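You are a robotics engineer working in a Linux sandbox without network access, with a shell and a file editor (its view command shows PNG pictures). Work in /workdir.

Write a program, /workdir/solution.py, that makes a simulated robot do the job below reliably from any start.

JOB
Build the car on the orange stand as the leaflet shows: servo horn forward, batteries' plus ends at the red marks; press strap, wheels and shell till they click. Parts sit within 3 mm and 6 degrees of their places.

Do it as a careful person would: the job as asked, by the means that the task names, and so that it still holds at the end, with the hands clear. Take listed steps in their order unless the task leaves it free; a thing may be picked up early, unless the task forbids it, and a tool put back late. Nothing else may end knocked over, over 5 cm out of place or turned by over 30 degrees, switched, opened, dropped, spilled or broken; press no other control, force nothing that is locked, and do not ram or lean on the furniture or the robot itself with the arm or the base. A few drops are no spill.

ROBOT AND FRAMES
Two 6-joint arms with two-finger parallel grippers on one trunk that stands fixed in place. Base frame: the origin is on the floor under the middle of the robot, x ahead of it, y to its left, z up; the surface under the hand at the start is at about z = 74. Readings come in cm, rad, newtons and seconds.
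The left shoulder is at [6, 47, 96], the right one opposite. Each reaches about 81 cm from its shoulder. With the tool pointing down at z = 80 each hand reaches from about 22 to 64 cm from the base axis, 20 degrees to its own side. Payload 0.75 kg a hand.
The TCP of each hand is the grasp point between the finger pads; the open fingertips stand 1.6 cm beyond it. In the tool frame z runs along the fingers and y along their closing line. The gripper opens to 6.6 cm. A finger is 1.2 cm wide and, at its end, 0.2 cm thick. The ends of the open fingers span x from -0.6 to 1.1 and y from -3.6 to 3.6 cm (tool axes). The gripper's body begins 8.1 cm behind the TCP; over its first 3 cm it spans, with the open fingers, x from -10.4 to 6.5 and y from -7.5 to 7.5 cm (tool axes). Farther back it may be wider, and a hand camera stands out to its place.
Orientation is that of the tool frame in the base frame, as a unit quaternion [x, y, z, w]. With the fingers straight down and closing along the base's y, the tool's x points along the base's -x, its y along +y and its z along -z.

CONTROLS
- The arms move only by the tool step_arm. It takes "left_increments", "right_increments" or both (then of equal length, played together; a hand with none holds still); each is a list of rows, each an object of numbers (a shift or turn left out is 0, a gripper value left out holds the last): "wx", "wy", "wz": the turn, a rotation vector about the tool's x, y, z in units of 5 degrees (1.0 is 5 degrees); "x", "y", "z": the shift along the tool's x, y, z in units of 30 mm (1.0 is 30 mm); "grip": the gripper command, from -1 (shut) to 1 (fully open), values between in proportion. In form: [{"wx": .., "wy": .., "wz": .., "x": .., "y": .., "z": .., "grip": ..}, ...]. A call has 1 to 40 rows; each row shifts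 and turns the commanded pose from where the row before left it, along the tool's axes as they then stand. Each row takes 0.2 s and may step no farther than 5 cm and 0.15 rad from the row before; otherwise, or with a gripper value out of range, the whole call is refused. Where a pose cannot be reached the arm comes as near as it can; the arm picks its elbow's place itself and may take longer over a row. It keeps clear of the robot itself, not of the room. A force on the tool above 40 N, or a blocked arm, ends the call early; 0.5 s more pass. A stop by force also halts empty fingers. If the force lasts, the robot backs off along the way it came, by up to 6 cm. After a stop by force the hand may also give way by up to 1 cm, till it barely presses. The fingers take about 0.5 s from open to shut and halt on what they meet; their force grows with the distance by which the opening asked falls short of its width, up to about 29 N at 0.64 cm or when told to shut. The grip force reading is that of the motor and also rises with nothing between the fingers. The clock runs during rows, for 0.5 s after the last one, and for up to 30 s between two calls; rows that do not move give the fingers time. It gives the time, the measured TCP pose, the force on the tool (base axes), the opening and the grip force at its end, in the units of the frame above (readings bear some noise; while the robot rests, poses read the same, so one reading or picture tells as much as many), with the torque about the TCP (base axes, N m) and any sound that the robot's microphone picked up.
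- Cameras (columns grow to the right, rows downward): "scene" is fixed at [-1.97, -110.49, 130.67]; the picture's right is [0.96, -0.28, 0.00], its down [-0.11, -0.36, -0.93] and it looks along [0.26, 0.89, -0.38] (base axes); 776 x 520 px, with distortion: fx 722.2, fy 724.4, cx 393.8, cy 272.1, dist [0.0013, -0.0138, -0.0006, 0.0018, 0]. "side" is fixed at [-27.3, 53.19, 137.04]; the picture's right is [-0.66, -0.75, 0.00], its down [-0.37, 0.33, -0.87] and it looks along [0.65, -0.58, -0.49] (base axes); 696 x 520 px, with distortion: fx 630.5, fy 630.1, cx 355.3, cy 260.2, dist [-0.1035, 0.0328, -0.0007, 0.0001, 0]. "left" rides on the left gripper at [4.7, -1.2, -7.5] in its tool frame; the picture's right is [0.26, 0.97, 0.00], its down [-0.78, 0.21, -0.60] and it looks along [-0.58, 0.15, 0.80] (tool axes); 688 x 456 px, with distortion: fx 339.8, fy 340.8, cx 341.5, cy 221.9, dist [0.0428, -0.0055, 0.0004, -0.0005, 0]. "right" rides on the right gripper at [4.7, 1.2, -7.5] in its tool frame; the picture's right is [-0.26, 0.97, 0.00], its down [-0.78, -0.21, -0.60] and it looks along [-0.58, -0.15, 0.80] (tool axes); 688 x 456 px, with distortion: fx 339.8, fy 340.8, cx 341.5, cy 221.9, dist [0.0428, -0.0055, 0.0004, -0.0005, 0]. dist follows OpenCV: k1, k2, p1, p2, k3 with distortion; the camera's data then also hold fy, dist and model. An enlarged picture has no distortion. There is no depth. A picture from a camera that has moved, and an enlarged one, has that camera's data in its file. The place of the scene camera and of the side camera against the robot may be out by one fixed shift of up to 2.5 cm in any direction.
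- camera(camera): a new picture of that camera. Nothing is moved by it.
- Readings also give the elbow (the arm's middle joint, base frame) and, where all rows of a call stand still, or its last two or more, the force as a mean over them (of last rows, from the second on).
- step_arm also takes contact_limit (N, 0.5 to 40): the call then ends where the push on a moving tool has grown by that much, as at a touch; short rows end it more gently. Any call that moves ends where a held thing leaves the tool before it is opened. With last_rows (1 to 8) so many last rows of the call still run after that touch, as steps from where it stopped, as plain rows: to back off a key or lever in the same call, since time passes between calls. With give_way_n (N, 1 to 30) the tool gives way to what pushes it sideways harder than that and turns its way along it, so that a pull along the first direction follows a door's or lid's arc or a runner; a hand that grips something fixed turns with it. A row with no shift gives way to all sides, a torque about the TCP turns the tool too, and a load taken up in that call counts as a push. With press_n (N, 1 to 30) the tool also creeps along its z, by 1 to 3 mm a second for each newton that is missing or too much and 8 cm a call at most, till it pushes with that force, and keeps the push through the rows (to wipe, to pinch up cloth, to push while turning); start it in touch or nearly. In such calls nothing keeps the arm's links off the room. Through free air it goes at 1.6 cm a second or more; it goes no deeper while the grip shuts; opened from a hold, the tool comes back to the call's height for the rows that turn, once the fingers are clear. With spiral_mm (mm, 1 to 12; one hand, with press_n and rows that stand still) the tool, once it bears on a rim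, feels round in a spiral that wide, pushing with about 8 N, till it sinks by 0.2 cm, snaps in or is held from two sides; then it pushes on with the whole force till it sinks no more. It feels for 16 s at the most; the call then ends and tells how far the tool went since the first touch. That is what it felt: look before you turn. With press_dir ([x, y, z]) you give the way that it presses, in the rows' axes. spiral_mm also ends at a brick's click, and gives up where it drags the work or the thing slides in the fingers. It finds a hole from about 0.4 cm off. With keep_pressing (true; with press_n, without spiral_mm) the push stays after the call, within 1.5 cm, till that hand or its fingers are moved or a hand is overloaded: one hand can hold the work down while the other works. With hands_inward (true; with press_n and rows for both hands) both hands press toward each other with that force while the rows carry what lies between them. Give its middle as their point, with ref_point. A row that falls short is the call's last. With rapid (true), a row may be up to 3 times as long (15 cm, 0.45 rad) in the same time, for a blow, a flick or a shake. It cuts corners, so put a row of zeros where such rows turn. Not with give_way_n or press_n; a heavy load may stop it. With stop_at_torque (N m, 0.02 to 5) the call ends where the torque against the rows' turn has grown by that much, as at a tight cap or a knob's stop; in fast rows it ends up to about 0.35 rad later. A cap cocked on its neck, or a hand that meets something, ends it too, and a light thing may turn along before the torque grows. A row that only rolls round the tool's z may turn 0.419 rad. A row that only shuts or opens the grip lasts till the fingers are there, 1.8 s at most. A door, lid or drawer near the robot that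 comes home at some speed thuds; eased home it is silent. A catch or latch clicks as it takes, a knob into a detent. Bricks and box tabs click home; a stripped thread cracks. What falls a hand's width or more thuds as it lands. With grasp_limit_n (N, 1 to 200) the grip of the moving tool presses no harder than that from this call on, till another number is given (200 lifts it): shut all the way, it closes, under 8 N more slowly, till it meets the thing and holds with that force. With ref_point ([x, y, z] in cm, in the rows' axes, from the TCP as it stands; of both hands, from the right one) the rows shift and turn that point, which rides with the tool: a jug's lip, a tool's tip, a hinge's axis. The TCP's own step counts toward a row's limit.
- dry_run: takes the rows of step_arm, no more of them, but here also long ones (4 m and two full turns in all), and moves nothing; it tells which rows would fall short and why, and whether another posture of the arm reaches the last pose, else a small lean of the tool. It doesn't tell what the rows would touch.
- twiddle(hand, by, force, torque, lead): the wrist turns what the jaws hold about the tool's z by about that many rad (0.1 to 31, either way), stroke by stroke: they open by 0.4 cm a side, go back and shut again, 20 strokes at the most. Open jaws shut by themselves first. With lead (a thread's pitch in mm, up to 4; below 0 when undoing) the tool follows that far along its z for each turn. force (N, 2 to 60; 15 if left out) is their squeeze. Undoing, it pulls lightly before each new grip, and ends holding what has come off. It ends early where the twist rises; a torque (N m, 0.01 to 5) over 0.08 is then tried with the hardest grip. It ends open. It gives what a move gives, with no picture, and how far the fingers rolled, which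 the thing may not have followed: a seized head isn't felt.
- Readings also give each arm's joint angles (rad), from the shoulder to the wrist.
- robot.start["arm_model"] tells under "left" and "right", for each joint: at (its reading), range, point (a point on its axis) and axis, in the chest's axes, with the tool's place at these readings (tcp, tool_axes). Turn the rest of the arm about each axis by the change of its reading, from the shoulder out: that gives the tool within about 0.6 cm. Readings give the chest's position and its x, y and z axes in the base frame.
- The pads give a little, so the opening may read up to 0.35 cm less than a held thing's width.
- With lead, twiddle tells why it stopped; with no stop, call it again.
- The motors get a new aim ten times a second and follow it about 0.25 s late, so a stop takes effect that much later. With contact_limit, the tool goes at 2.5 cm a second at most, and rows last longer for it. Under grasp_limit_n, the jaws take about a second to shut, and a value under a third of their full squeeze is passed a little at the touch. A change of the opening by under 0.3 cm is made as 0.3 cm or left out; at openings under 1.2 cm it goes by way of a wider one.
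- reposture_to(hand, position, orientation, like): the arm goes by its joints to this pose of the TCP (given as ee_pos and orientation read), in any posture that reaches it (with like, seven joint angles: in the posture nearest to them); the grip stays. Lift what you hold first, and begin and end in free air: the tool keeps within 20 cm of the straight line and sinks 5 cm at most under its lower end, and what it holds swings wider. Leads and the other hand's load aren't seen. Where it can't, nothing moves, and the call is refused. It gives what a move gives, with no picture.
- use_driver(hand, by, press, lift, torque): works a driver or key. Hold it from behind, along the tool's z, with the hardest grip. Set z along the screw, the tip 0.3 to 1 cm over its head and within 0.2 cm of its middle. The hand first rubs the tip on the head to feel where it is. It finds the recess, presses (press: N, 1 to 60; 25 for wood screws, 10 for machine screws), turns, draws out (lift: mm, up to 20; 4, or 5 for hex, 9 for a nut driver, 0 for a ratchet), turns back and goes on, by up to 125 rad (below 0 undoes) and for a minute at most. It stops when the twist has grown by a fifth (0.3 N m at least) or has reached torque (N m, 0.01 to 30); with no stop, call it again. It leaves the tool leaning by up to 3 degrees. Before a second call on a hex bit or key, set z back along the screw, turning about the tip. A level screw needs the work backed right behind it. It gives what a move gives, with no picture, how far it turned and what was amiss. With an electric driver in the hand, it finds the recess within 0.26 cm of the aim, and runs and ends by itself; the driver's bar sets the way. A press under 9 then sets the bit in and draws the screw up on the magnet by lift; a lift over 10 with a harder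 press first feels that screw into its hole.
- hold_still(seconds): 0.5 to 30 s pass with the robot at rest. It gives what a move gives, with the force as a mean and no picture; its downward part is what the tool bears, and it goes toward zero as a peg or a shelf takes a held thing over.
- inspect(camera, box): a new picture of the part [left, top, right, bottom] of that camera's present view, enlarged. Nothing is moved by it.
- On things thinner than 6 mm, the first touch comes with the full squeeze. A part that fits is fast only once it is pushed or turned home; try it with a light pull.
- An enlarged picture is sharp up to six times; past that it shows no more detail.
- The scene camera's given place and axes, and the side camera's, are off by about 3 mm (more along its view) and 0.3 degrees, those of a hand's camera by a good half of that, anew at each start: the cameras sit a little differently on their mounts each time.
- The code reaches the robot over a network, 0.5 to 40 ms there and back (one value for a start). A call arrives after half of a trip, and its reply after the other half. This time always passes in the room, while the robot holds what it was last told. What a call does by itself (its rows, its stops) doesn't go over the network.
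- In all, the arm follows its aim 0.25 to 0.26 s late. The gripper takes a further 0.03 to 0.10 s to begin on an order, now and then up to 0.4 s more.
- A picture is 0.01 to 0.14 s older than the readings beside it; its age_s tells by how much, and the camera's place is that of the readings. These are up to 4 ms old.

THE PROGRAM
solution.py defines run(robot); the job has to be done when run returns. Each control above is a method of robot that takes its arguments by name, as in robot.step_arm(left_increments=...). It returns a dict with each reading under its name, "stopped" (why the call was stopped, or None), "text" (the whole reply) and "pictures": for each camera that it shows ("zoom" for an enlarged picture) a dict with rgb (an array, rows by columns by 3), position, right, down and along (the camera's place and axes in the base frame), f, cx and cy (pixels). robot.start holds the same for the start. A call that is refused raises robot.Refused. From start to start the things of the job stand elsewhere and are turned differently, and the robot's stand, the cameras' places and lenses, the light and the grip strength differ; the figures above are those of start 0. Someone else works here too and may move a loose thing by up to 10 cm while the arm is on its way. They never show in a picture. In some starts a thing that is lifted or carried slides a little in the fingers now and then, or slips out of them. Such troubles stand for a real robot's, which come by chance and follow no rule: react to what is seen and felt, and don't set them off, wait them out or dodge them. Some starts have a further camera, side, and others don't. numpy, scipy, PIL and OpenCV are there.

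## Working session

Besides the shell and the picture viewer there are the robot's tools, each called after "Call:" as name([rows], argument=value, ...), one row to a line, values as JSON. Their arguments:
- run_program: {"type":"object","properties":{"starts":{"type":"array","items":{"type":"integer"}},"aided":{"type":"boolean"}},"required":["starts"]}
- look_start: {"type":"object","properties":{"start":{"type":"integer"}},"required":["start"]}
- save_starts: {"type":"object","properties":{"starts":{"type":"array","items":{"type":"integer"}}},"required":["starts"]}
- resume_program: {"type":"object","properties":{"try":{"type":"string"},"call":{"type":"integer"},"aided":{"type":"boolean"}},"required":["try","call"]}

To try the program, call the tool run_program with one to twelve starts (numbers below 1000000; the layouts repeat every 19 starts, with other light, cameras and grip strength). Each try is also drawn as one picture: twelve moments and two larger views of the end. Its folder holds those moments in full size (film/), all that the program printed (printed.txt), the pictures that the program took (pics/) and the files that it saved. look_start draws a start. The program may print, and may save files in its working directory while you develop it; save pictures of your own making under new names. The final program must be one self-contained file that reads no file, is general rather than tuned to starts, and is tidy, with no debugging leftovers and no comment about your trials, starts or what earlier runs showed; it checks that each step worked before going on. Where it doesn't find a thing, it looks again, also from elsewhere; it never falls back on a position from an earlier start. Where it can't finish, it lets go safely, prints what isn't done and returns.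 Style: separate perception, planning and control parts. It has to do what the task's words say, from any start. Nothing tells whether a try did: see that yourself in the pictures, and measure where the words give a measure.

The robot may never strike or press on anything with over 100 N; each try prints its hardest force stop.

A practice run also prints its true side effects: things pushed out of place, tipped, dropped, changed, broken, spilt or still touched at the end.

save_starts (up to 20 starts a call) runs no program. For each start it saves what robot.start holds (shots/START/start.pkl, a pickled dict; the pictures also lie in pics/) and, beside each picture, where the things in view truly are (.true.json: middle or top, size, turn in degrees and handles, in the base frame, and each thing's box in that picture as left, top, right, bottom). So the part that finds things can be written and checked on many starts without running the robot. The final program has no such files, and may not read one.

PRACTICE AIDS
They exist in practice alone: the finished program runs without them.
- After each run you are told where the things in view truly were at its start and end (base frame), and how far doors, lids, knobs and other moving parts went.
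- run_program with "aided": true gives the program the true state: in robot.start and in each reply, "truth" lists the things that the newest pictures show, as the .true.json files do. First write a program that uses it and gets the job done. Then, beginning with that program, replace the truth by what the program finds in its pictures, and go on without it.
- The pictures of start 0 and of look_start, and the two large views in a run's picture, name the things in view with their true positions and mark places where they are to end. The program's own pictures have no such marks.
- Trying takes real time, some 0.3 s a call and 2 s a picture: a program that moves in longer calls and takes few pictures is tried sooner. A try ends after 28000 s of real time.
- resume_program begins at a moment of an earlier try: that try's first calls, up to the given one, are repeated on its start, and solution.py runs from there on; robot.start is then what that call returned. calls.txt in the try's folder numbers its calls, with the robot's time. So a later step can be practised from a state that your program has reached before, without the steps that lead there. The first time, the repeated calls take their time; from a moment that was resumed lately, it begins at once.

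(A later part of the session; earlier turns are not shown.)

```bash
cd /workdir; cat src/28_scene.py src/30_kinematics.py
```

```text
# ======================================================================================
# Perception: what is where
# ======================================================================================

def find_fingers(views, opening):
    """The camera's pose from the fingertips, as views of the open fingers show it. Their frames are the stated one."""
    fingers = Shape(finger_solids(opening)[::2])
    knuckles = [(Shape(finger_solids(opening)[1::2], -0.6), np.eye(4))]
    starts = [pose(shift) for shift in np.vstack([np.zeros(3), 0.3 * np.eye(3), -0.3 * np.eye(3)])]
    fits = [fit_shape(views, fingers, start, stiffness(0.3, 0.4 * DEG), knuckles, 0.35, np.eye(4)) for start in starts]
    frame, score = max(fits, key=lambda fit: fit[1])
    return inverse(frame) @ views[0].frame, score


def find_leaflet(views, stand):
    """The leaflet's pose behind the stand that best parts what looks like paper from what looks like mat."""
    eyes, points, votes = [], [], []
    for view in views:
        rows, columns = np.mgrid[2:view.height:5, 2:view.width:5].reshape(2, -1)
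        spots = view.on_plane(np.c_[columns, rows], TABLE_Z)
        local = carry(inverse(stand), spots)
        near = (np.abs(local[:, 0] - 12) < 7) & (np.abs(local[:, 1]) < 34)
        near[near] = ~hidden(view, spots[near], [(STAND, stand)])
        eyes.append(view.frame[:3, 3]), points.append(spots[near])
        votes.append((0.3 + 0.7 * colours(view)["paper"] - 1.3 * colours(view)["mat"])[rows, columns][near])

    def frame(place):
        return stand @ flat_pose(place[0], place[1], -CHASSIS_HEIGHT, place[2] * DEG)

    def score(place):
        local = inverse(frame(place))
        return sum(vote[LEAFLET.hides(carry(local, eye), carry(local, spots))].sum() for eye, spots, vote in zip(eyes, points, votes))

    place = np.array([11.0, 0, 0])
    for span in (8, 3, 1.5):
        for axis in (1, 0, 2):
            place = max((place + step * np.eye(3)[axis] for step in sorted(np.linspace(-span, span, 13), key=abs)), key=score)
    return frame(place)


def spokes_up_front(view, frame):
    """A wheel's pose turned so that its spokes are on the side where the view shows them; its other face is dark."""
    eye = carry(inverse(frame), view.frame[:3, 3])
    if abs(unit(eye)[1]) < 0.15:
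        return frame
    angles = np.linspace(0, math.pi, 40)
    rim = np.c_[np.cos(angles), 0 * angles, np.sin(angles)] * np.sign(eye[2])
    face, wall = (np.percentile(sample(paint_map(view, "grey"), view.project(carry(frame, np.vstack(
        [radius * rim + 0.48 * np.sign(eye[1]) * Y for radius in radii])))), share)
        for radii, share in (((0.6, 0.7, 0.78), 75), ((0.95, 1.05), 50)))
    note("   spokes", float(face - wall), eye[1])  #D
    return frame if (face - wall > 0.2) == (eye[1] > 0) else frame @ flat_pose(0, 0, 0, math.pi)


def refit(views, shape, frame, prior, obstacles, steps):
    """A sighting of a shape at a pose, unless it is seen clearly better after one of these steps."""
    first = Sighting(views, shape, frame, prior, obstacles, 0.3)
    others = [Sighting(views, shape, nudged(frame, step), prior, obstacles, 0.3) for step in steps if first.edges < 0.75]
    return max([first] + [seen for seen in others if seen.edges > first.edges + 0.1], key=lambda seen: seen.merit)


def find_held(view, part, tool):
    """Sights a part between the fingers, where it can slide and swivel but not move along their closing line."""
    axes = tool[:3, :3]
    prior = stiffness((0.2, 0.04, 0.1), np.array([1, 3, 1.5]) * DEG, axes)
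    steps = [np.r_[axes @ (x, 0, z), swivel * DEG * axes[:, 1]]
             for x, z, swivel in itertools.product((-0.4, 0, 0.4), (-0.4, 0, 0.4), (-12, 0, 12))]
    return refit([view], part.kind.shape, tool @ part.held, prior, [], steps)


class Part:
    """`propped` tells that it does not simply lie flat, `held` is its pose in the hand, `step` is set once it is seated."""

    def __init__(self, kind, frame, propped=False):
        self.kind, self.frame, self.propped = kind, frame, propped
        self.step = self.held = None

    @property
    def middle(self):
        return carry(self.frame, self.kind.shape.middle)


class Scene:
    CELL = 0.5

    def __init__(self):
        self.stand = None
        self.fixtures = [(PLINTH, np.eye(4))]
        self.racks = []
        self.parts = []
        axes = [np.arange(low, high, self.CELL) for low, high in REACHABLE.T]
        self.cells = np.stack(np.meshgrid(*axes, [TABLE_Z], indexing="ij"), -1)[:, :, 0]
        self.bare = np.zeros(self.cells.shape[:2], bool)

    def shapes(self, *without):
        return [(part.kind.shape, part.frame) for part in self.parts if part not in without]

    def obstacles(self, *without):
        stand = [] if self.stand is None else [(STAND, self.stand)]
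        return stand + self.fixtures + self.racks + self.shapes(*without)

    def loose(self, kind):
        return [part for part in self.parts if part.kind is kind and part.step is None]

    def missing(self, kind):
        return sum(step.kind is kind for step in STEPS) - sum(part.kind is kind for part in self.parts)

    def has_racks(self, kind):
        shape, count = (WHEEL_RACK, 2) if kind is WHEELS else (BATTERY_RACK, 1)
        return sum(known is shape for known, _ in self.racks) == count

    def on_chassis(self, spot):
        local = carry(inverse(self.stand), spot)
        return abs(local[0]) < 7.5 and abs(local[1]) < 4 and local[2] > -1

    def floor(self, spot):
        """The point under a spot on which a part would lie."""
        for height, supports in ((0.53, [(STAND, self.stand)]), (0.4, self.racks)):
            if any(shape.depth(carry(inverse(frame), (*spot[:2], TABLE_Z + 0.2))) < 0 for shape, frame in supports):
                return np.r_[spot[:2], TABLE_Z + height]
        return np.r_[spot[:2], TABLE_Z]

    def vacant(self, *without):
        """The cells where nothing is known to stand."""
        points = self.cells + 0.3 * Z
        return np.all([shape.bounds.depth(carry(inverse(frame), points)) > 0.15 for shape, frame in self.obstacles(*without)], axis=0)

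    def in_sight(self, view):
        """The cells where a view would show a small part whole."""
        points = self.cells + 0.8 * Z
        local = carry(inverse(view.frame), points)
        seen = (local[..., 2] > 1) & (np.linalg.norm(local, axis=-1) < 42) & view.inside(view.pixels(local), 10)
        seen[seen] = ~hidden(view, points[seen], [])
        seen = cv2.erode(seen.astype(np.uint8), np.ones((7, 7), np.uint8)) > 0
        seen[seen] = ~hidden(view, points[seen], self.obstacles())
        return seen

    def note_mat(self, view):
        local = carry(inverse(view.frame), self.cells)
        pixels = view.pixels(local)
        self.bare |= (local[..., 2] > 1) & view.inside(pixels, 4) & (sample(cv2.blur(colours(view)["mat"], (5, 5)), pixels) > 0.4)

    def note_racks(self, view):
        """Finds racks. A wheel is taken to stand in each cradle, spokes outward, until a close look tells more."""
        cells = blobs(view, "yellow", TABLE_Z + 1, BATTERIES.areas, self.obstacles())
        for kind, shape, areas, least in ((BATTERIES, BATTERY_RACK, (40, 130), 0.25), (WHEELS, WHEEL_RACK, (12, 60), 0.7)):
            spots = blobs(view, "rack", TABLE_Z + 0.4, areas, self.obstacles(), self.racks)
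            for spot in spots + ([np.median(cells, axis=0)] if shape is BATTERY_RACK and len(cells) > 2 else []):
                if self.has_racks(kind):
                    break
                seen = recognise([view], shape, np.r_[spot[:2], TABLE_Z], [np.eye(4)], self.obstacles())
                note("   rack", areas, seen)  #D
                if seen.beats(0.85, least, 0.5):
                    outward = seen.frame[:3, 1] @ (seen.frame - self.stand)[:3, 3] > 0
                    frame = seen.frame @ flat_pose(0, 0, 0, 0 if outward else math.pi)
                    self.racks.append((shape, frame))
                    if shape is WHEEL_RACK:
                        self.parts += [Part(WHEELS, frame @ pose((0, y, 1.63)), propped=True) for y in (-2.3, 2.3)]

    def note_stand(self, views):
        """The stand's pose by one arm's present views, which cancels the error in that camera's place."""
        prior = stiffness((0.15, 0.15, 0.03), np.array([0.05, 0.05, 0.3]) * DEG)
        frame, score = fit_shape(views, STAND, self.stand, prior, self.shapes(), 0.15)
        note("  stand", difference(frame, self.stand)[:3], yaw_of(frame) / DEG, score)  #D
        if score < 0.5:
            return self.stand
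        self.stand = nudged(self.stand, 0.4 * difference(frame, self.stand))
        for part in self.parts:
            if part.step is not None:
                part.frame = self.stand @ part.step.seat
        return frame

    def spots(self, view, kind):
        """Places in a view where a part of this kind may be that is not known yet."""
        height = TABLE_Z + max(0.9, kind.shape.middle[2] + kind.rests[0][2, 3])
        return blobs(view, kind.paint, height, kind.areas, self.obstacles(), self.racks if kind is WHEELS else [])

    def identify(self, view, kind, spot, known=None):
        """The part that an enlarged view shows at a spot, or None. `known` is the one that was there before."""
        obstacles, floor, sightings = self.obstacles(known), self.floor(spot), []
        if known is not None and known.propped:
            prior = stiffness((0.1, 0.1, 0.03), 1.5 * DEG)
            sightings.append(Sighting([view], kind.shape, known.frame, prior, obstacles, 0.2))
        for rests, finalists in ((kind.rests[:1], 3), (kind.rests[1:], 5)):
            if rests and not any(seen.merit > 1.3 for seen in sightings):
                sightings.append(recognise([view], kind.shape, floor, rests, obstacles, finalists=finalists))
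        seen = max(sightings, key=lambda seen: seen.merit)
        note("   see", kind.name, seen)  #D
        KEEP.append(("identify", kind.name, view, seen.frame, spot))  #D
        if not seen.beats(0.55, 0.3, 0.55 if known is None else 0.3):
            return None
        frame = spokes_up_front(view, seen.frame) if kind is WHEELS else seen.frame
        return Part(kind, frame, known is not None and known.propped and seen is sightings[0])

    def find_near(self, views, part):
        """Sights a part that may sit askew near its pose on the chassis."""
        steps = [np.r_[shift, 0, 0, 0] for shift in 0.4 * np.array([Z, Z + X, Z - X, Z + Y, Z - Y, 2 * Z])]
        return refit(views, part.kind.shape, part.frame, stiffness(0.2, 5 * DEG), self.obstacles(part), steps)


# ======================================================================================
# Planning: the arm's geometry, and where it truly is for given readings
# ======================================================================================

def about_y(angle):
    c, s = math.cos(angle), math.sin(angle)
    return np.array([[c, 0, s], [0, 1, 0], [-s, 0, c]])


def about_z(angle):
    c, s = math.cos(angle), math.sin(angle)
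    return np.array([[c, -s, 0], [s, c, 0], [0, 0, 1]])


class Linkage:
    """Waist, shoulder, elbow and a roll-pitch-roll wrist."""
    JOINTS = [0, 1, 3, 4, 5, 6]

    def __init__(self, model, chest):
        points, axes = np.array(model["point"]), np.array(model["axis"])
        upper, fore, hand = points[3] - points[1], points[5] - points[3], model["tcp"] - points[5]
        self.root = chest @ pose(points[1])
        self.lengths = np.linalg.norm([upper, fore, hand], axis=1)
        self.crook = math.atan2(upper @ unit(fore * (1, 1, 0)), upper[2]) - model["at"][1]
        self.signs = np.sign([axes[0] @ Z, 1, 1, axes[4] @ fore, 1, axes[6] @ hand])
        self.limits = np.array(model["range"])[self.JOINTS]

    def tool(self, joints):
        upper, fore, hand = self.lengths
        waist = about_z(joints[0])
        forearm = waist @ about_y(joints[1] + joints[2])
        rotation = forearm @ about_z(joints[3]) @ about_y(joints[4]) @ about_z(joints[5])
        elbow = upper * waist @ about_y(joints[1] + self.crook)[:, 2]
        return self.root @ pose(elbow + fore * forearm[:, 2] + hand * rotation[:, 2], rotation)

    def joints(self, frame):
        """The joint angles for a tool pose, with the elbow up and the wrist unflipped; None beyond reach."""
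        upper, fore, hand = self.lengths
        local = inverse(self.root) @ frame
        wrist = local[:3, 3] - hand * local[:3, 2]
        cosine = (wrist @ wrist - upper ** 2 - fore ** 2) / (2 * upper * fore)
        if abs(cosine) >= 1:
            return None
        bend, waist = math.acos(cosine), math.atan2(wrist[1], wrist[0])
        slope = (math.atan2(math.hypot(wrist[0], wrist[1]), wrist[2])
                 - math.atan2(fore * math.sin(bend), upper + fore * cosine))
        rest = about_y(-slope - bend) @ about_z(-waist) @ local[:3, :3]
        return np.array([waist, slope - self.crook, bend + self.crook, math.atan2(rest[1, 2], rest[0, 2]),
                         math.acos(np.clip(rest[2, 2], -1, 1)), math.atan2(rest[2, 1], -rest[2, 0])])

    def loads(self, joints):
        """How heavily the arm's weight bears on each joint, as a share of the most that it can."""
        upper, fore = math.sin(joints[1] + self.crook), math.sin(joints[1] + joints[2])
        forearm = about_y(joints[1] + joints[2])
        wrist = forearm @ about_z(joints[3])
        lever = np.cross(Z, wrist @ about_y(joints[4])[:, 2])
        return np.array([0, 0.55 * upper + 0.37 * fore + 0.08 * lever[1], 0.82 * fore + 0.18 * lever[1],
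                         lever @ forearm[:, 2], lever @ wrist[:, 1], 0])


class Calibration:
    """Joint zeros, sag, the stand's place and the camera's seat, fitted to what the grid shows."""
    SPREADS = np.r_[[2.5 * DEG] * 6, [0.4 * DEG] * 6, 1.5, 1.5, 0.3, [0.5 * DEG] * 3, [0.2] * 3, [0.2 * DEG] * 3]
    NOISE = np.r_[[0.04] * 3, [0.1 * DEG] * 3]

    def __init__(self, linkage, seat, mount):
        """`seat` is the camera's pose as stated from the read tool, `mount` its pose from the fingertips."""
        self.linkage, self.seat, self.mount = linkage, seat, mount
        self.values = np.zeros(len(self.SPREADS))
        self.covariance = np.diag(self.SPREADS ** 2)
        self.sightings = []
        self.origin = np.zeros(3)

    def ends(self, values):
        root = self.linkage.root
        stand = shifted(root @ nudged(np.eye(4), values[12:18]) @ inverse(root), self.origin)
        return stand, nudged(self.seat, values[18:24])

    def camera(self, joints, values=None):
        values = self.values if values is None else values
        stand, seat = self.ends(values)
        return stand @ self.linkage.tool(joints + values[:6] + values[6:12] * self.linkage.loads(joints)) @ seat

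    def tool(self, joints):
        return self.camera(joints) @ inverse(self.mount)

    def joints(self, frame):
        """The joint readings at which the tool truly has this pose; None beyond reach."""
        stand, seat = self.ends(self.values)
        true = self.linkage.joints(inverse(stand) @ frame @ self.mount @ inverse(seat))
        if true is None:
            return None
        joints = true - self.values[:6]
        return joints - self.values[6:12] * self.linkage.loads(joints)

    def motion(self, joints):
        """How the tool moves with each joint."""
        here = self.tool(joints)
        return np.array([difference(self.tool(joints + step), here) for step in 1e-5 * np.eye(6)]).T / 1e-5

    def jacobian(self, joints):
        here = self.camera(joints)
        return np.array([difference(self.camera(joints, self.values + step), here)
                         for step in 1e-4 * np.eye(len(self.values))]).T / 1e-4

    def expected(self, joints, seen):
        """Where the camera should be, given how it is seen to be turned and how high it is."""
        here, jacobian = self.camera(joints), self.jacobian(joints)
        spread = jacobian @ self.covariance @ jacobian.T + np.diag(self.NOISE ** 2)
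        gain = np.linalg.solve(spread[2:, 2:], spread[2:, :2]).T
        return here[:2, 3] + gain @ difference(seen, here)[2:]

    def learn(self, joints, seen):
        """Takes in a camera pose. The newest one counts most, so the model is truest where the arm is."""
        for _ in range(1 if len(self.sightings) > 3 else 3):
            jacobian = self.jacobian(joints)
            newest = jacobian / self.NOISE[:, None], (difference(seen, self.camera(joints)) + jacobian @ self.values) / self.NOISE
            rows = np.vstack([np.diag(1 / self.SPREADS), 4 * newest[0]] + [s[0] for s in self.sightings])
            sides = np.concatenate([0 * self.SPREADS, 4 * newest[1]] + [s[1] for s in self.sightings])
            self.covariance = np.linalg.inv(rows.T @ rows)
            self.values = self.covariance @ rows.T @ sides
        self.sightings.append(newest)
```

```bash
cd /workdir; cat src/35_plan.py
```

```text
# ======================================================================================
# Planning: room for the hand, grips and routes
# ======================================================================================

SNUG, LET_GO = 0.3, 0.18
RELAY_COST = 2.5


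def ring(xs, ys, z, across, along):
    """Points round a rectangle."""
    grid = np.stack(np.meshgrid(np.linspace(*xs, across), np.linspace(*ys, along), [z], indexing="ij"), -1)[:, :, 0]
    return np.vstack([grid[0], grid[-1], grid[1:-1, 0], grid[1:-1, -1]])


FINGER_POINTS = np.vstack(
    [ring((-0.495 - 0.36 * up, 0.495 + 0.195 * up), (0.1 * up, 0.15 + 0.45 * up), -up, 5, 2)
     for up in (0, 0.2, 0.45, 0.75, 1.1, 1.6, 2.3, 3.1)]
    + [ring((-2.9, 2.7), (0.4, 2.5), -up, 3, 2) for up in (4.5, 6.5, 8.5)])
BODY_POINTS = np.vstack(
    [ring((-3.5, 3.5), (-7.5, 7.5), -up, 4, 8) for up in (9.7, 13, 17)]
    + [ring((2.8, 7.2), (-3.4, 3.4), -up, 3, 4) for up in (7.8, 10, 12.5)]
    + [ring((-10.8, -4), (-3, 3), -up, 4, 4) for up in (10.5, 14, 18)]
    + [ring((-4.5, 4.5), (-4.5, 4.5), -up, 4, 4) for up in (21, 25)])


def hand_points(opening):
    finger = FINGER_POINTS + opening / 2 * Y
    return np.vstack([finger, finger * (1, -1, 1), BODY_POINTS])


def room(points, margins, obstacles):
    """By how much the points keep their margins from the table and the obstacles."""
    margins = np.broadcast_to(margins, points.shape[:-1]).ravel()
    points = points.reshape(-1, 3)
    least = (points[:, 2] - TABLE_Z - margins).min()
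    for shape, frame in obstacles:
        local = carry(inverse(frame), points)
        near = ((local > shape.low - 2.5) & (local < shape.high + 2.5)).all(1)
        if near.any():
            least = min(least, (shape.depth(local[near]) - margins[near]).min())
    return least


def hand_room(tool, opening, obstacles):
    points = hand_points(opening)
    return room(carry(tool, points), 0.02 + 0.01 * np.minimum(-points[:, 2], 10) ** 2, obstacles)


def strain(arm, tool):
    """How awkward a pose is for the arm; infinite beyond its safe reach."""
    joints = arm.calibration.joints(tool) if tool[2, 2] < -0.55 else None
    if joints is None:
        return np.inf
    low, high = arm.linkage.limits.T
    bend = joints[2] - arm.linkage.crook
    if (joints < low + 0.08).any() or (joints > high - 0.08).any() or bend < 0.3 or joints[4] < 0.25:
        return np.inf
    lean = math.acos(min(1.0, -tool[2, 2]))
    return (lean / (15 * DEG)) ** 2 + 12 * max(0.0, 0.75 - bend) ** 2 / 0.45 + 0.1 * abs(joints[5])


class Placing:
    """The ways for an arm to hold a part at one pose; `entry` is the way that the part leaves it."""

    def __init__(self, arm, kind, frame, obstacles, spare, entry=Z, lead=2.0, margin=0.0):
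        self.arm, self.kind, self.obstacles, self.spare, self.margin = arm, kind, obstacles, spare, margin
        self.frames = frame @ kind.twins
        self.exit = lead * np.asarray(entry)
        self.known = {}

    def best(self, grip):
        """The cost and the part's pose, of all its twins, that suit this grip best."""
        if grip not in self.known:
            self.known[grip] = np.inf, None
            tools = self.frames @ grip.frame
            upright = [k for k in np.argsort(tools[:, 2, 2])[:12] if tools[k, 2, 2] < -0.55]
            costs = [max(strain(self.arm, tools[k]), strain(self.arm, shifted(tools[k], self.exit))) for k in upright]
            for cost, k in sorted(zip(costs, upright)):
                if cost < np.inf and self.fits(tools[k], grip.width):
                    self.known[grip] = cost, self.frames[k]
                    break
        return self.known[grip]

    def ease(self):
        """The least cost of any grip."""
        return min(grip.cost + self.best(grip)[0] for grip in self.kind.grips)

    def fits(self, tool, width):
        return all(hand_room(frame, opening, self.obstacles) > self.margin for frame, opening in
                   ((tool, width), (tool, width + self.spare), (shifted(tool, self.exit / 2), width)))


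def best_grip(kind, first, second):
    """The grip that serves both placings at the least cost, with that cost; the grip is None if none does."""
    best = np.inf, None
    for grip in sorted(kind.grips, key=lambda g: g.cost):
        if grip.cost < best[0] and grip.cost + second.best(grip)[0] < best[0]:
            cost = grip.cost + second.best(grip)[0] + 0.5 * first.best(grip)[0]
            if cost < best[0]:
                best = cost, grip
    return best


def between(start, end, step=0.07):
    count = max(1, math.ceil(np.abs(end - start).max() / step))
    return [start + (end - start) * (k + 1) / count for k in range(count)]


def straight(arm, start, end, spacing=1.0):
    """Postures along the straight line between two tool poses; None where it leaves the arm's reach."""
    step = difference(end, start)
    count = max(1, math.ceil(np.linalg.norm(step[:3]) / spacing))
    path = [arm.calibration.joints(nudged(start, step * (k + 1) / count)) for k in range(count)]
    return None if any(joints is None for joints in path) else path


def raised(arm, tool, height, retreat):
    """The posture for a tool pose lifted to a height and drawn towards the shoulder, farther if its reach needs it."""
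    inward = unit((arm.linkage.root[:3, 3] - tool[:3, 3]) * (1, 1, 0))
    for extra in np.arange(0, 12, 0.5):
        joints = arm.calibration.joints(shifted(tool, max(0, height - tool[2, 3]) * Z + (retreat + extra) * inward))
        if joints is not None and joints[2] - arm.linkage.crook > 0.25:
            return joints
    return None


def route(arm, start, goal, points, obstacles):
    """Postures from one tool pose to another that keep the points clear. It climbs no more than it has to."""
    ends = [arm.calibration.joints(start), arm.calibration.joints(goal)]
    margins = np.clip(0.7 - 0.08 * points[:, 2], 0.7, 1.5)
    best = -np.inf, None
    for height, retreat in ((0, 0), (80, 0), (83, 0), (85, 0), (87, 0), (85, 4), (90, 0), (90, 6), (94, 10), (100, 14)):
        stops = [ends[0], raised(arm, start, height, retreat), raised(arm, goal, height, retreat), ends[1]]
        if any(joints is None for joints in stops):
            continue
        path = [joints for a, b in zip(stops, stops[1:]) if np.abs(a - b).max() > 1e-3 for joints in between(a, b)]
        tools = [arm.calibration.tool(joints) for joints in path]
        care = [np.clip(min(np.abs(difference(tool, end)).max() for end in (start, goal)) / 3 - 0.1, -0.1, 1) for tool in tools]
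        clear = room(np.array([carry(tool, points) for tool in tools]), np.outer(care, margins), obstacles) if path else 1
        if clear > 0:
            return path
        best = max(best, (clear, path), key=lambda pair: pair[0])
    return best[1] if best[0] > -0.4 else None


def raised_pose(arm, tool, rise):
    joints = raised(arm, tool, tool[2, 3] + rise, 0)
    return shifted(tool, rise * Z) if joints is None else arm.calibration.tool(joints)


def widest_opening(tool, grip, obstacles, least=SNUG, margin=0.0):
    """An opening at which the fingers are well clear both of the part and of what is round it."""
    spares = (spare for spare in (1.8, 1.3, 0.9, 0.6) if hand_room(tool, grip.width + spare + 0.2, obstacles) > margin)
    return min(FULL_OPENING, grip.width + next(spares, least))


def pointing_down(position, yaw=0.0, lean=0.0):
    return pose(position, about_z(yaw) @ about_y(math.pi - lean))


def vantage(arm, spot, obstacles):
    """A tool pose from which the camera sees the spot ahead of the fingers; None if the arm has none."""
    mount = arm.calibration.mount
    sight = mount[:3, :3] @ unit((0, -0.3, 1))
    options = []
    for distance, lean, yaw in itertools.product((28, 32, 24), (0, 12, 24, 36, 48), (0, -25, -50, 25)):
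        tool = pointing_down(spot, arm.sign * yaw * DEG, lean * DEG) @ pose(-mount[:3, 3] - distance * sight)
        options.append((strain(arm, tool) + abs(yaw) / 25 + abs(distance - 28) / 4, tool))
    for cost, tool in sorted(options, key=lambda option: option[0]):
        if cost < np.inf and tool[2, 3] > TABLE_Z + 12 and room(carry(tool, hand_points(FULL_OPENING)), 3.0, obstacles) > 0:
            return tool
    return None


def side_glance(arm, obstacles):
    """A tool pose from which the camera sees from another side what is now under the fingers; None if the arm has none."""
    for roll, back in itertools.product((75, -75, 50, -50, 25, -25), (3, 1)):
        tool = arm.tool @ pose(rotation=about_z(roll * DEG)) @ pose((back, 0, -0.5))
        if strain(arm, tool) < np.inf and room(carry(tool, hand_points(FULL_OPENING)), 1.0, obstacles) > 0:
            return tool
    return None


class Move:
    """One arm takes a part from `source` to `target` (poses of the part) with one grip; `step` is None for the mat."""

    def __init__(self, part, first, second, step=None, surcharge=0.0):
        cost, self.grip = best_grip(part.kind, first, second)
        self.arm, self.part, self.step, self.cost = first.arm, part, step, cost + surcharge
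        self.mishaps = 0
        if self.grip is not None:
            self.source, self.target = first.best(self.grip)[1], second.best(self.grip)[1]


def lying(arm, part, scene, frame=None):
    frame = part.frame if frame is None else frame
    return Placing(arm, part.kind, frame, scene.obstacles(part), SNUG if scene.on_chassis(frame[:3, 3]) else 0.8)


def stopovers(scene, part, rest, arms):
    """Poses at which the part can lie on the bare mat, the handiest for these arms first."""
    free, options = (scene.bare & scene.vacant(part)).astype(np.uint8), []
    reach = math.ceil(np.linalg.norm(part.kind.shape.corners, axis=1).max() / scene.CELL)
    stretch = sum(np.maximum(np.linalg.norm((scene.cells - arm.linkage.root[:3, 3])[..., :2], axis=-1) - 46, 0) ** 2 for arm in arms)
    stretch += 0.02 * np.linalg.norm(scene.cells - part.middle, axis=-1) ** 2
    for yaw in np.arange(0, 360, 30) * DEG:
        corners = carry(flat_pose(0, 0, 0, yaw) @ rest, part.kind.shape.corners)[:, 1::-1] / scene.CELL + reach
        footprint = cv2.fillConvexPoly(np.zeros((2 * reach + 1,) * 2, np.uint8), cv2.convexHull(np.round(corners).astype(np.int32)), 1)
        clearance = scene.CELL * cv2.distanceTransform(cv2.erode(free, footprint, borderValue=0), cv2.DIST_L2, 3)
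        costs = np.where(clearance > 0.9, stretch + 150 * np.maximum(2 - clearance, 0), np.inf)
        cells = np.argwhere((costs < np.inf))
        cells = cells[np.argsort(costs[tuple(cells.T)])]
        options += [(costs[tuple(cell)], scene.cells[tuple(cell)], yaw) for cell in cells[np.unique(cells // 4, axis=0, return_index=True)[1]]]
    return [flat_pose(*spot, yaw) @ rest for _, spot, yaw in sorted(options, key=lambda option: option[0])[:400]]


def plan_relay(scene, part, source, goal, twice=True):
    """The best move to the mat from where the goal can be reached, if need be by one more such move.
    Failing that, it is one that leaves the part more nearly upright."""
    kind, moves = part.kind, []
    for rest in kind.rests:
        headway = 50 + kind.tilt(rest) if kind.tilt(rest) < kind.tilt(part.frame) - 0.3 else np.inf
        stops, least, patience = [], np.inf, np.inf
        for frame in stopovers(scene, part, rest, (source.arm, goal.arm)):
            onward = RELAY_COST + min(best_grip(kind, lying(goal.arm, part, scene, frame), goal)[0], headway)
            if onward < least:
                stops.append((onward, lying(source.arm, part, scene, frame)))
                moves.append(Move(part, source, stops[-1][1], surcharge=onward))
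                least = min(least, moves[-1].cost)
            patience = min(patience, 72 if least < np.inf else np.inf) - 1
            if not patience:
                break
        if twice and stops and least > 4 * RELAY_COST and rest is kind.rests[0]:
            onward, stop = min(stops[:100], key=lambda pair: pair[0] + pair[1].ease())
            first = plan_relay(scene, part, source, stop, False)
            if first is not None:
                first.cost += onward
                moves.append(first)
        if any(move.cost < np.inf for move in moves) or kind.tilt(part.frame) < 0.3:
            break
    return min((move for move in moves if move.cost < np.inf), key=lambda move: move.cost, default=None)


def plan_put_down(scene, move):
    """Where the part can be laid with the hold that it has now, if need be with a little fall; None if nowhere."""
    arm, part = move.arm, move.part
    grip = Grip(inverse(part.held), move.grip.width, 0)
    places = [[] if scene.on_chassis(move.source[:3, 3]) else [move.source]]
    for frames in itertools.chain(places, (stopovers(scene, part, rest, [arm])[:72] for rest in part.kind.rests)):
        for lift in (0, 0.25, 0.5):
            options = [Placing(arm, part.kind, shifted(frame, lift * Z), scene.obstacles(part), SNUG).best(grip) for frame in frames]
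            if any(cost < np.inf for cost, _ in options):
                return min(options, key=lambda option: option[0])[1]
    return None


def plan_move(scene, step, arms, active):
    """The next move for a step: to the seat if one grip serves well, otherwise to a better place on the mat."""
    kind = step.kind
    strays = [part for part in scene.loose(kind) if scene.on_chassis(part.middle)][:1]
    seat, entry = scene.stand @ step.release, scene.stand[:3, :3] @ step.entry
    seats = {arm: Placing(arm, kind, seat, scene.obstacles(*strays), LET_GO, entry, kind.lead, kind.berth) for arm in arms}
    sources = [(part, lying(arm, part, scene)) for arm in arms for part in strays or scene.loose(kind)]
    moves = [Move(part, source, seats[source.arm], step, 0.5 * (source.arm is not active)) for part, source in sources]
    if moves and min(move.cost for move in moves) > RELAY_COST + 2:
        part, source = min(sources, key=lambda pair: pair[1].ease())
        moves.append(plan_relay(scene, part, source, min(seats.values(), key=Placing.ease)))
    return min((move for move in moves if move is not None and move.cost < np.inf), key=lambda move: move.cost, default=None)
```

```bash
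cd /workdir; cat src/50_arm.py
```

```text
# ======================================================================================
# Control: one arm
# ======================================================================================

STILL = {"x": 0.0}


def grip_row(width):
    return {"grip": float(np.clip(2 * width / FULL_OPENING - 1, -1, 1))}


class Setback(Exception):
    """Something did not go as planned; the step can be tried again."""


class Interrupted(Setback):
    """A move ended early."""


class Friction:
    """Each joint rests within a band round its aim; the band's middle and width are learnt as it moves."""
    PRIOR = DEG * np.array([[0, 0, 0.13, 0], [0, 1.7, 0.5, 0.85], [0, 0.35, 0.15, 0.22],
                            [0, 0, 0.12, 0], [0, 0, 0.12, 0], [0, 0, 0.12, 0]])
    SPREADS = DEG * np.array([[0.02, 0.01, 0.1, 0.01], [0.3, 0.6, 0.2, 0.4], [0.15, 0.25, 0.1, 0.15],
                              [0.05, 0.1, 0.1, 0.05], [0.05, 0.1, 0.1, 0.05], [0.02, 0.01, 0.1, 0.01]])

    def __init__(self, linkage):
        self.linkage = linkage
        self.values = self.PRIOR.copy()
        self.covariances = np.array([np.diag(s ** 2) for s in self.SPREADS])

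    def terms(self, joints, drive):
        loads = self.linkage.loads(joints)
        return np.c_[np.ones(6), loads, -drive, -drive * np.abs(loads)]

    def aim(self, joints, drive):
        """The aim that leaves the joints here when they move with this sign (0 holds them)."""
        return joints - (self.terms(joints, drive) * self.values).sum(1)

    def learn(self, joints, aim, moved):
        drive = np.sign(moved)
        surprise = self.aim(joints, drive) - aim
        for joint, terms in enumerate(self.terms(joints, drive)):
            if abs(moved[joint]) > 0.3 * DEG and abs(surprise[joint]) < 1.5 * DEG:
                spread = self.covariances[joint] @ terms
                gain = spread / (terms @ spread + (0.2 * DEG) ** 2)
                self.values[joint] += gain * surprise[joint]
                self.covariances[joint] += np.diag(0.001 * self.SPREADS[joint] ** 2) - np.outer(gain, spread)


class Arm:
    LEAST_SLIP = DEG * np.array([0, 0.35, 0.35, 0.6, 0.7, 0.5])
    STIFFNESS = np.array([180, 270, 250, 55, 70, 30])

    def __init__(self, robot, side):
        start = robot.start
        self.robot, self.side = robot, side
        self.sign = 1 if side == "left" else -1
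        chest = pose(start["chest position"], Rotation.from_matrix(np.transpose(start["chest axes"])).as_matrix())
        self.linkage = Linkage(start["arm_model"][side], chest)
        self.friction = Friction(self.linkage)
        self.heard = ""
        self.read(start)
        self.aim = self.reading
        seat = inverse(self.reading) @ View(start["pictures"][side]).stated
        self.calibration = Calibration(self.linkage, seat, inverse(FINGERTIPS) @ seat)

    def read(self, reply):
        self.reply = reply
        self.reading = pose(reply[self.side + "_ee_pos"], Rotation.from_quat(reply[self.side + "_orientation"]).as_matrix())
        self.joints = self.linkage.joints(self.reading)
        self.opening = reply[self.side + "_grip_width"]

    @property
    def tool(self):
        return self.calibration.tool(self.joints)

    @property
    def clicked(self):
        return "snap" in self.heard or "click" in self.heard

    def rows_to(self, aim, pace=3.0):
        """Rows that take the commanded pose to this aim, at `pace` cm a row at most. They are rounded as the robot
        rounds them, so that the commanded pose stays known."""
        start, rows = self.aim, []
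        step = difference(self.linkage.tool(aim), start)
        count = max(1, math.ceil(max(np.linalg.norm(step[:3]) / pace, np.linalg.norm(step[3:]) / min(0.14, 0.1 * pace))))
        for k in range(count):
            local = inverse(self.aim) @ nudged(start, step * (k + 1) / count)
            shift, twist = local[:3, 3].round(2), turn_vector(local[:3, :3]).round(4)
            rows.append(dict(zip(("x", "y", "z", "wx", "wy", "wz"), np.r_[shift / 3, twist / (5 * DEG)].tolist())))
            self.aim = self.aim @ pose(shift, turn(twist))
        return rows

    def play(self, rows):
        for first in range(0, len(rows), 40):
            self.read(self.robot.step_arm(**{self.side + "_increments": rows[first:first + 40]}))
            self.heard += str(self.reply.get("heard", ""))
            TRACE.append((self.side, rows[first:first + 40], {}, {k: v for k, v in self.reply.items() if k not in ("pictures", "truth")}, self.aim, self.tool))  #D
            if self.reply["stopped"]:
                self.aim = self.reading
                raise Interrupted(self.reply["stopped"])

    def follow(self, path, pace=2.5, opening=None):
        """Moves through a list of postures, leading each joint by its friction, and rests at the last."""
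        rows, last = [], self.joints
        for joints in path:
            moved, last = joints - last, joints
            aim = self.friction.aim(joints, np.clip(moved / (0.1 * DEG), -1, 1))
            rows += self.rows_to(aim, pace)
        if rows:
            if opening is not None:
                rows[0].update(grip_row(opening))
            self.play(rows + [STILL] * 3 + self.rows_to(self.friction.aim(last, np.zeros(6))))
            self.friction.learn(self.joints, aim, moved)

    def hold(self):
        self.play(self.rows_to(self.friction.aim(self.joints, np.zeros(6))))

    def sync(self):
        """Sets the aim outright, which is needed wherever the robot may have changed it."""
        self.aim = self.linkage.tool(self.friction.aim(self.joints, np.zeros(6)))
        self.read(self.robot.reposture_to(hand=self.side, position=self.aim[:3, 3].tolist(),
                                          orientation=Rotation.from_matrix(self.aim[:3, :3]).as_quat().tolist()))

    def stroke(self, goal, pace=0.22):
        """A short straight move. Joints slip in jerks, so those with little to do stay stuck and the rest make up for them."""
        joints = self.calibration.joints(goal)
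        if joints is None:
            raise Setback("the hand cannot reach")
        weights = np.r_[[1 / 0.02] * 3, [1 / (0.6 * DEG)] * 3]
        motion = self.calibration.motion(joints) * weights[:, None]
        stuck = np.abs(joints - self.joints) < self.LEAST_SLIP
        left_out = motion[:, stuck] @ (joints - self.joints)[stuck]
        joints[stuck] = self.joints[stuck]
        joints[~stuck] += np.linalg.lstsq(motion[:, ~stuck], left_out, rcond=None)[0]
        drive = np.clip((joints - self.joints) / (0.03 * DEG), -1, 1)
        self.play(self.rows_to(self.friction.aim(self.joints, drive)) + self.rows_to(self.friction.aim(joints, drive), pace) + [STILL] * 2)
        return difference(goal, self.tool)[:3]

    def push(self, force):
        """Bears on what the tool touches with this force, by aiming each joint beyond it."""
        levers = self.calibration.motion(self.joints)[:3].T
        drive = np.clip(1.3 * levers @ unit(force) / np.maximum(np.linalg.norm(levers, axis=1), 3), -1, 1) ** 3
        aim = self.friction.aim(self.joints, drive) + levers @ force / 100 / self.STIFFNESS
        self.play(self.rows_to(aim, 1.0) + [STILL] * 3)

    def slide(self, goal, opening=None):
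        path = straight(self, self.tool, goal)
        if path is None:
            raise Setback("the hand cannot reach")
        self.follow(path, 1.0, opening)

    def set_opening(self, width):
        self.play([grip_row(width)])

    def holds(self, grip):
        return -0.45 < self.opening - grip.width < 0.3

    def look(self, *spots):
        """The hand camera's picture, then an enlarged one of each set of world points."""
        joints = self.joints
        views = [View(self.robot.camera(camera=self.side)["pictures"][self.side], self.calibration.camera(joints))]
        seen = camera_from_grid(views[0], views[0].frame)
        if seen is not None:
            expected = self.calibration.expected(joints, seen)
            seen[:2, 3] = expected + wrap(seen[:2, 3] - expected, GRID)
            self.calibration.learn(joints, seen)
            views[0].frame = seen
        views[0].mat = mat_colour(views[0])
        views[0].hand = [(Shape(finger_solids(self.opening), -0.08), views[0].frame @ inverse(self.calibration.mount))]
        return views + [self.zoom(views[0], points) for points in spots]

    def zoom(self, wide, points):
        view = View(self.robot.inspect(camera=self.side, box=wide.box_round(points))["pictures"]["zoom"], wide.frame)
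        view.mat, view.hand = wide.mat, wide.hand
        return view


class Approach:
    """Strokes towards a tool pose from the side `back`. Each allows for how far the free ones before it missed."""

    def __init__(self, arm, goal, back):
        self.arm, self.goal, self.back = arm, goal, back
        self.misses = []

    @property
    def error(self):
        return difference(self.arm.tool, self.goal)[:3]

    @property
    def gap(self):
        return self.error @ self.back

    def stroke(self, start, end, aside=0.0):
        """Strokes between two distances from the goal, and returns how far it missed its aim."""
        offset = aside + sum(self.misses) / (len(self.misses) + 0.5)
        self.arm.stroke(shifted(self.goal, start * self.back + offset), 1.0)
        return self.arm.stroke(shifted(self.goal, end * self.back + offset))

    def rehearse(self, end):
        miss = self.stroke(end + 1.1, end)
        if np.abs(miss).max() < 0.5:
            self.misses.append(miss)

    def settle(self, tolerance, tries=8):
        """Goes all the way, again and again until it rests within the tolerance (in the tool's axes). False if it never does."""
        for _ in range(tries):
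            self.rehearse(0.0)
            if self.within(tolerance):
                self.arm.hold()
                if self.within(tolerance):
                    return True
        self.arm.hold()
        return False

    def within(self, tolerance):
        note("    settle", self.error @ self.goal[:3, :3])  #D
        return (np.abs(self.error @ self.goal[:3, :3]) < tolerance).all()
```

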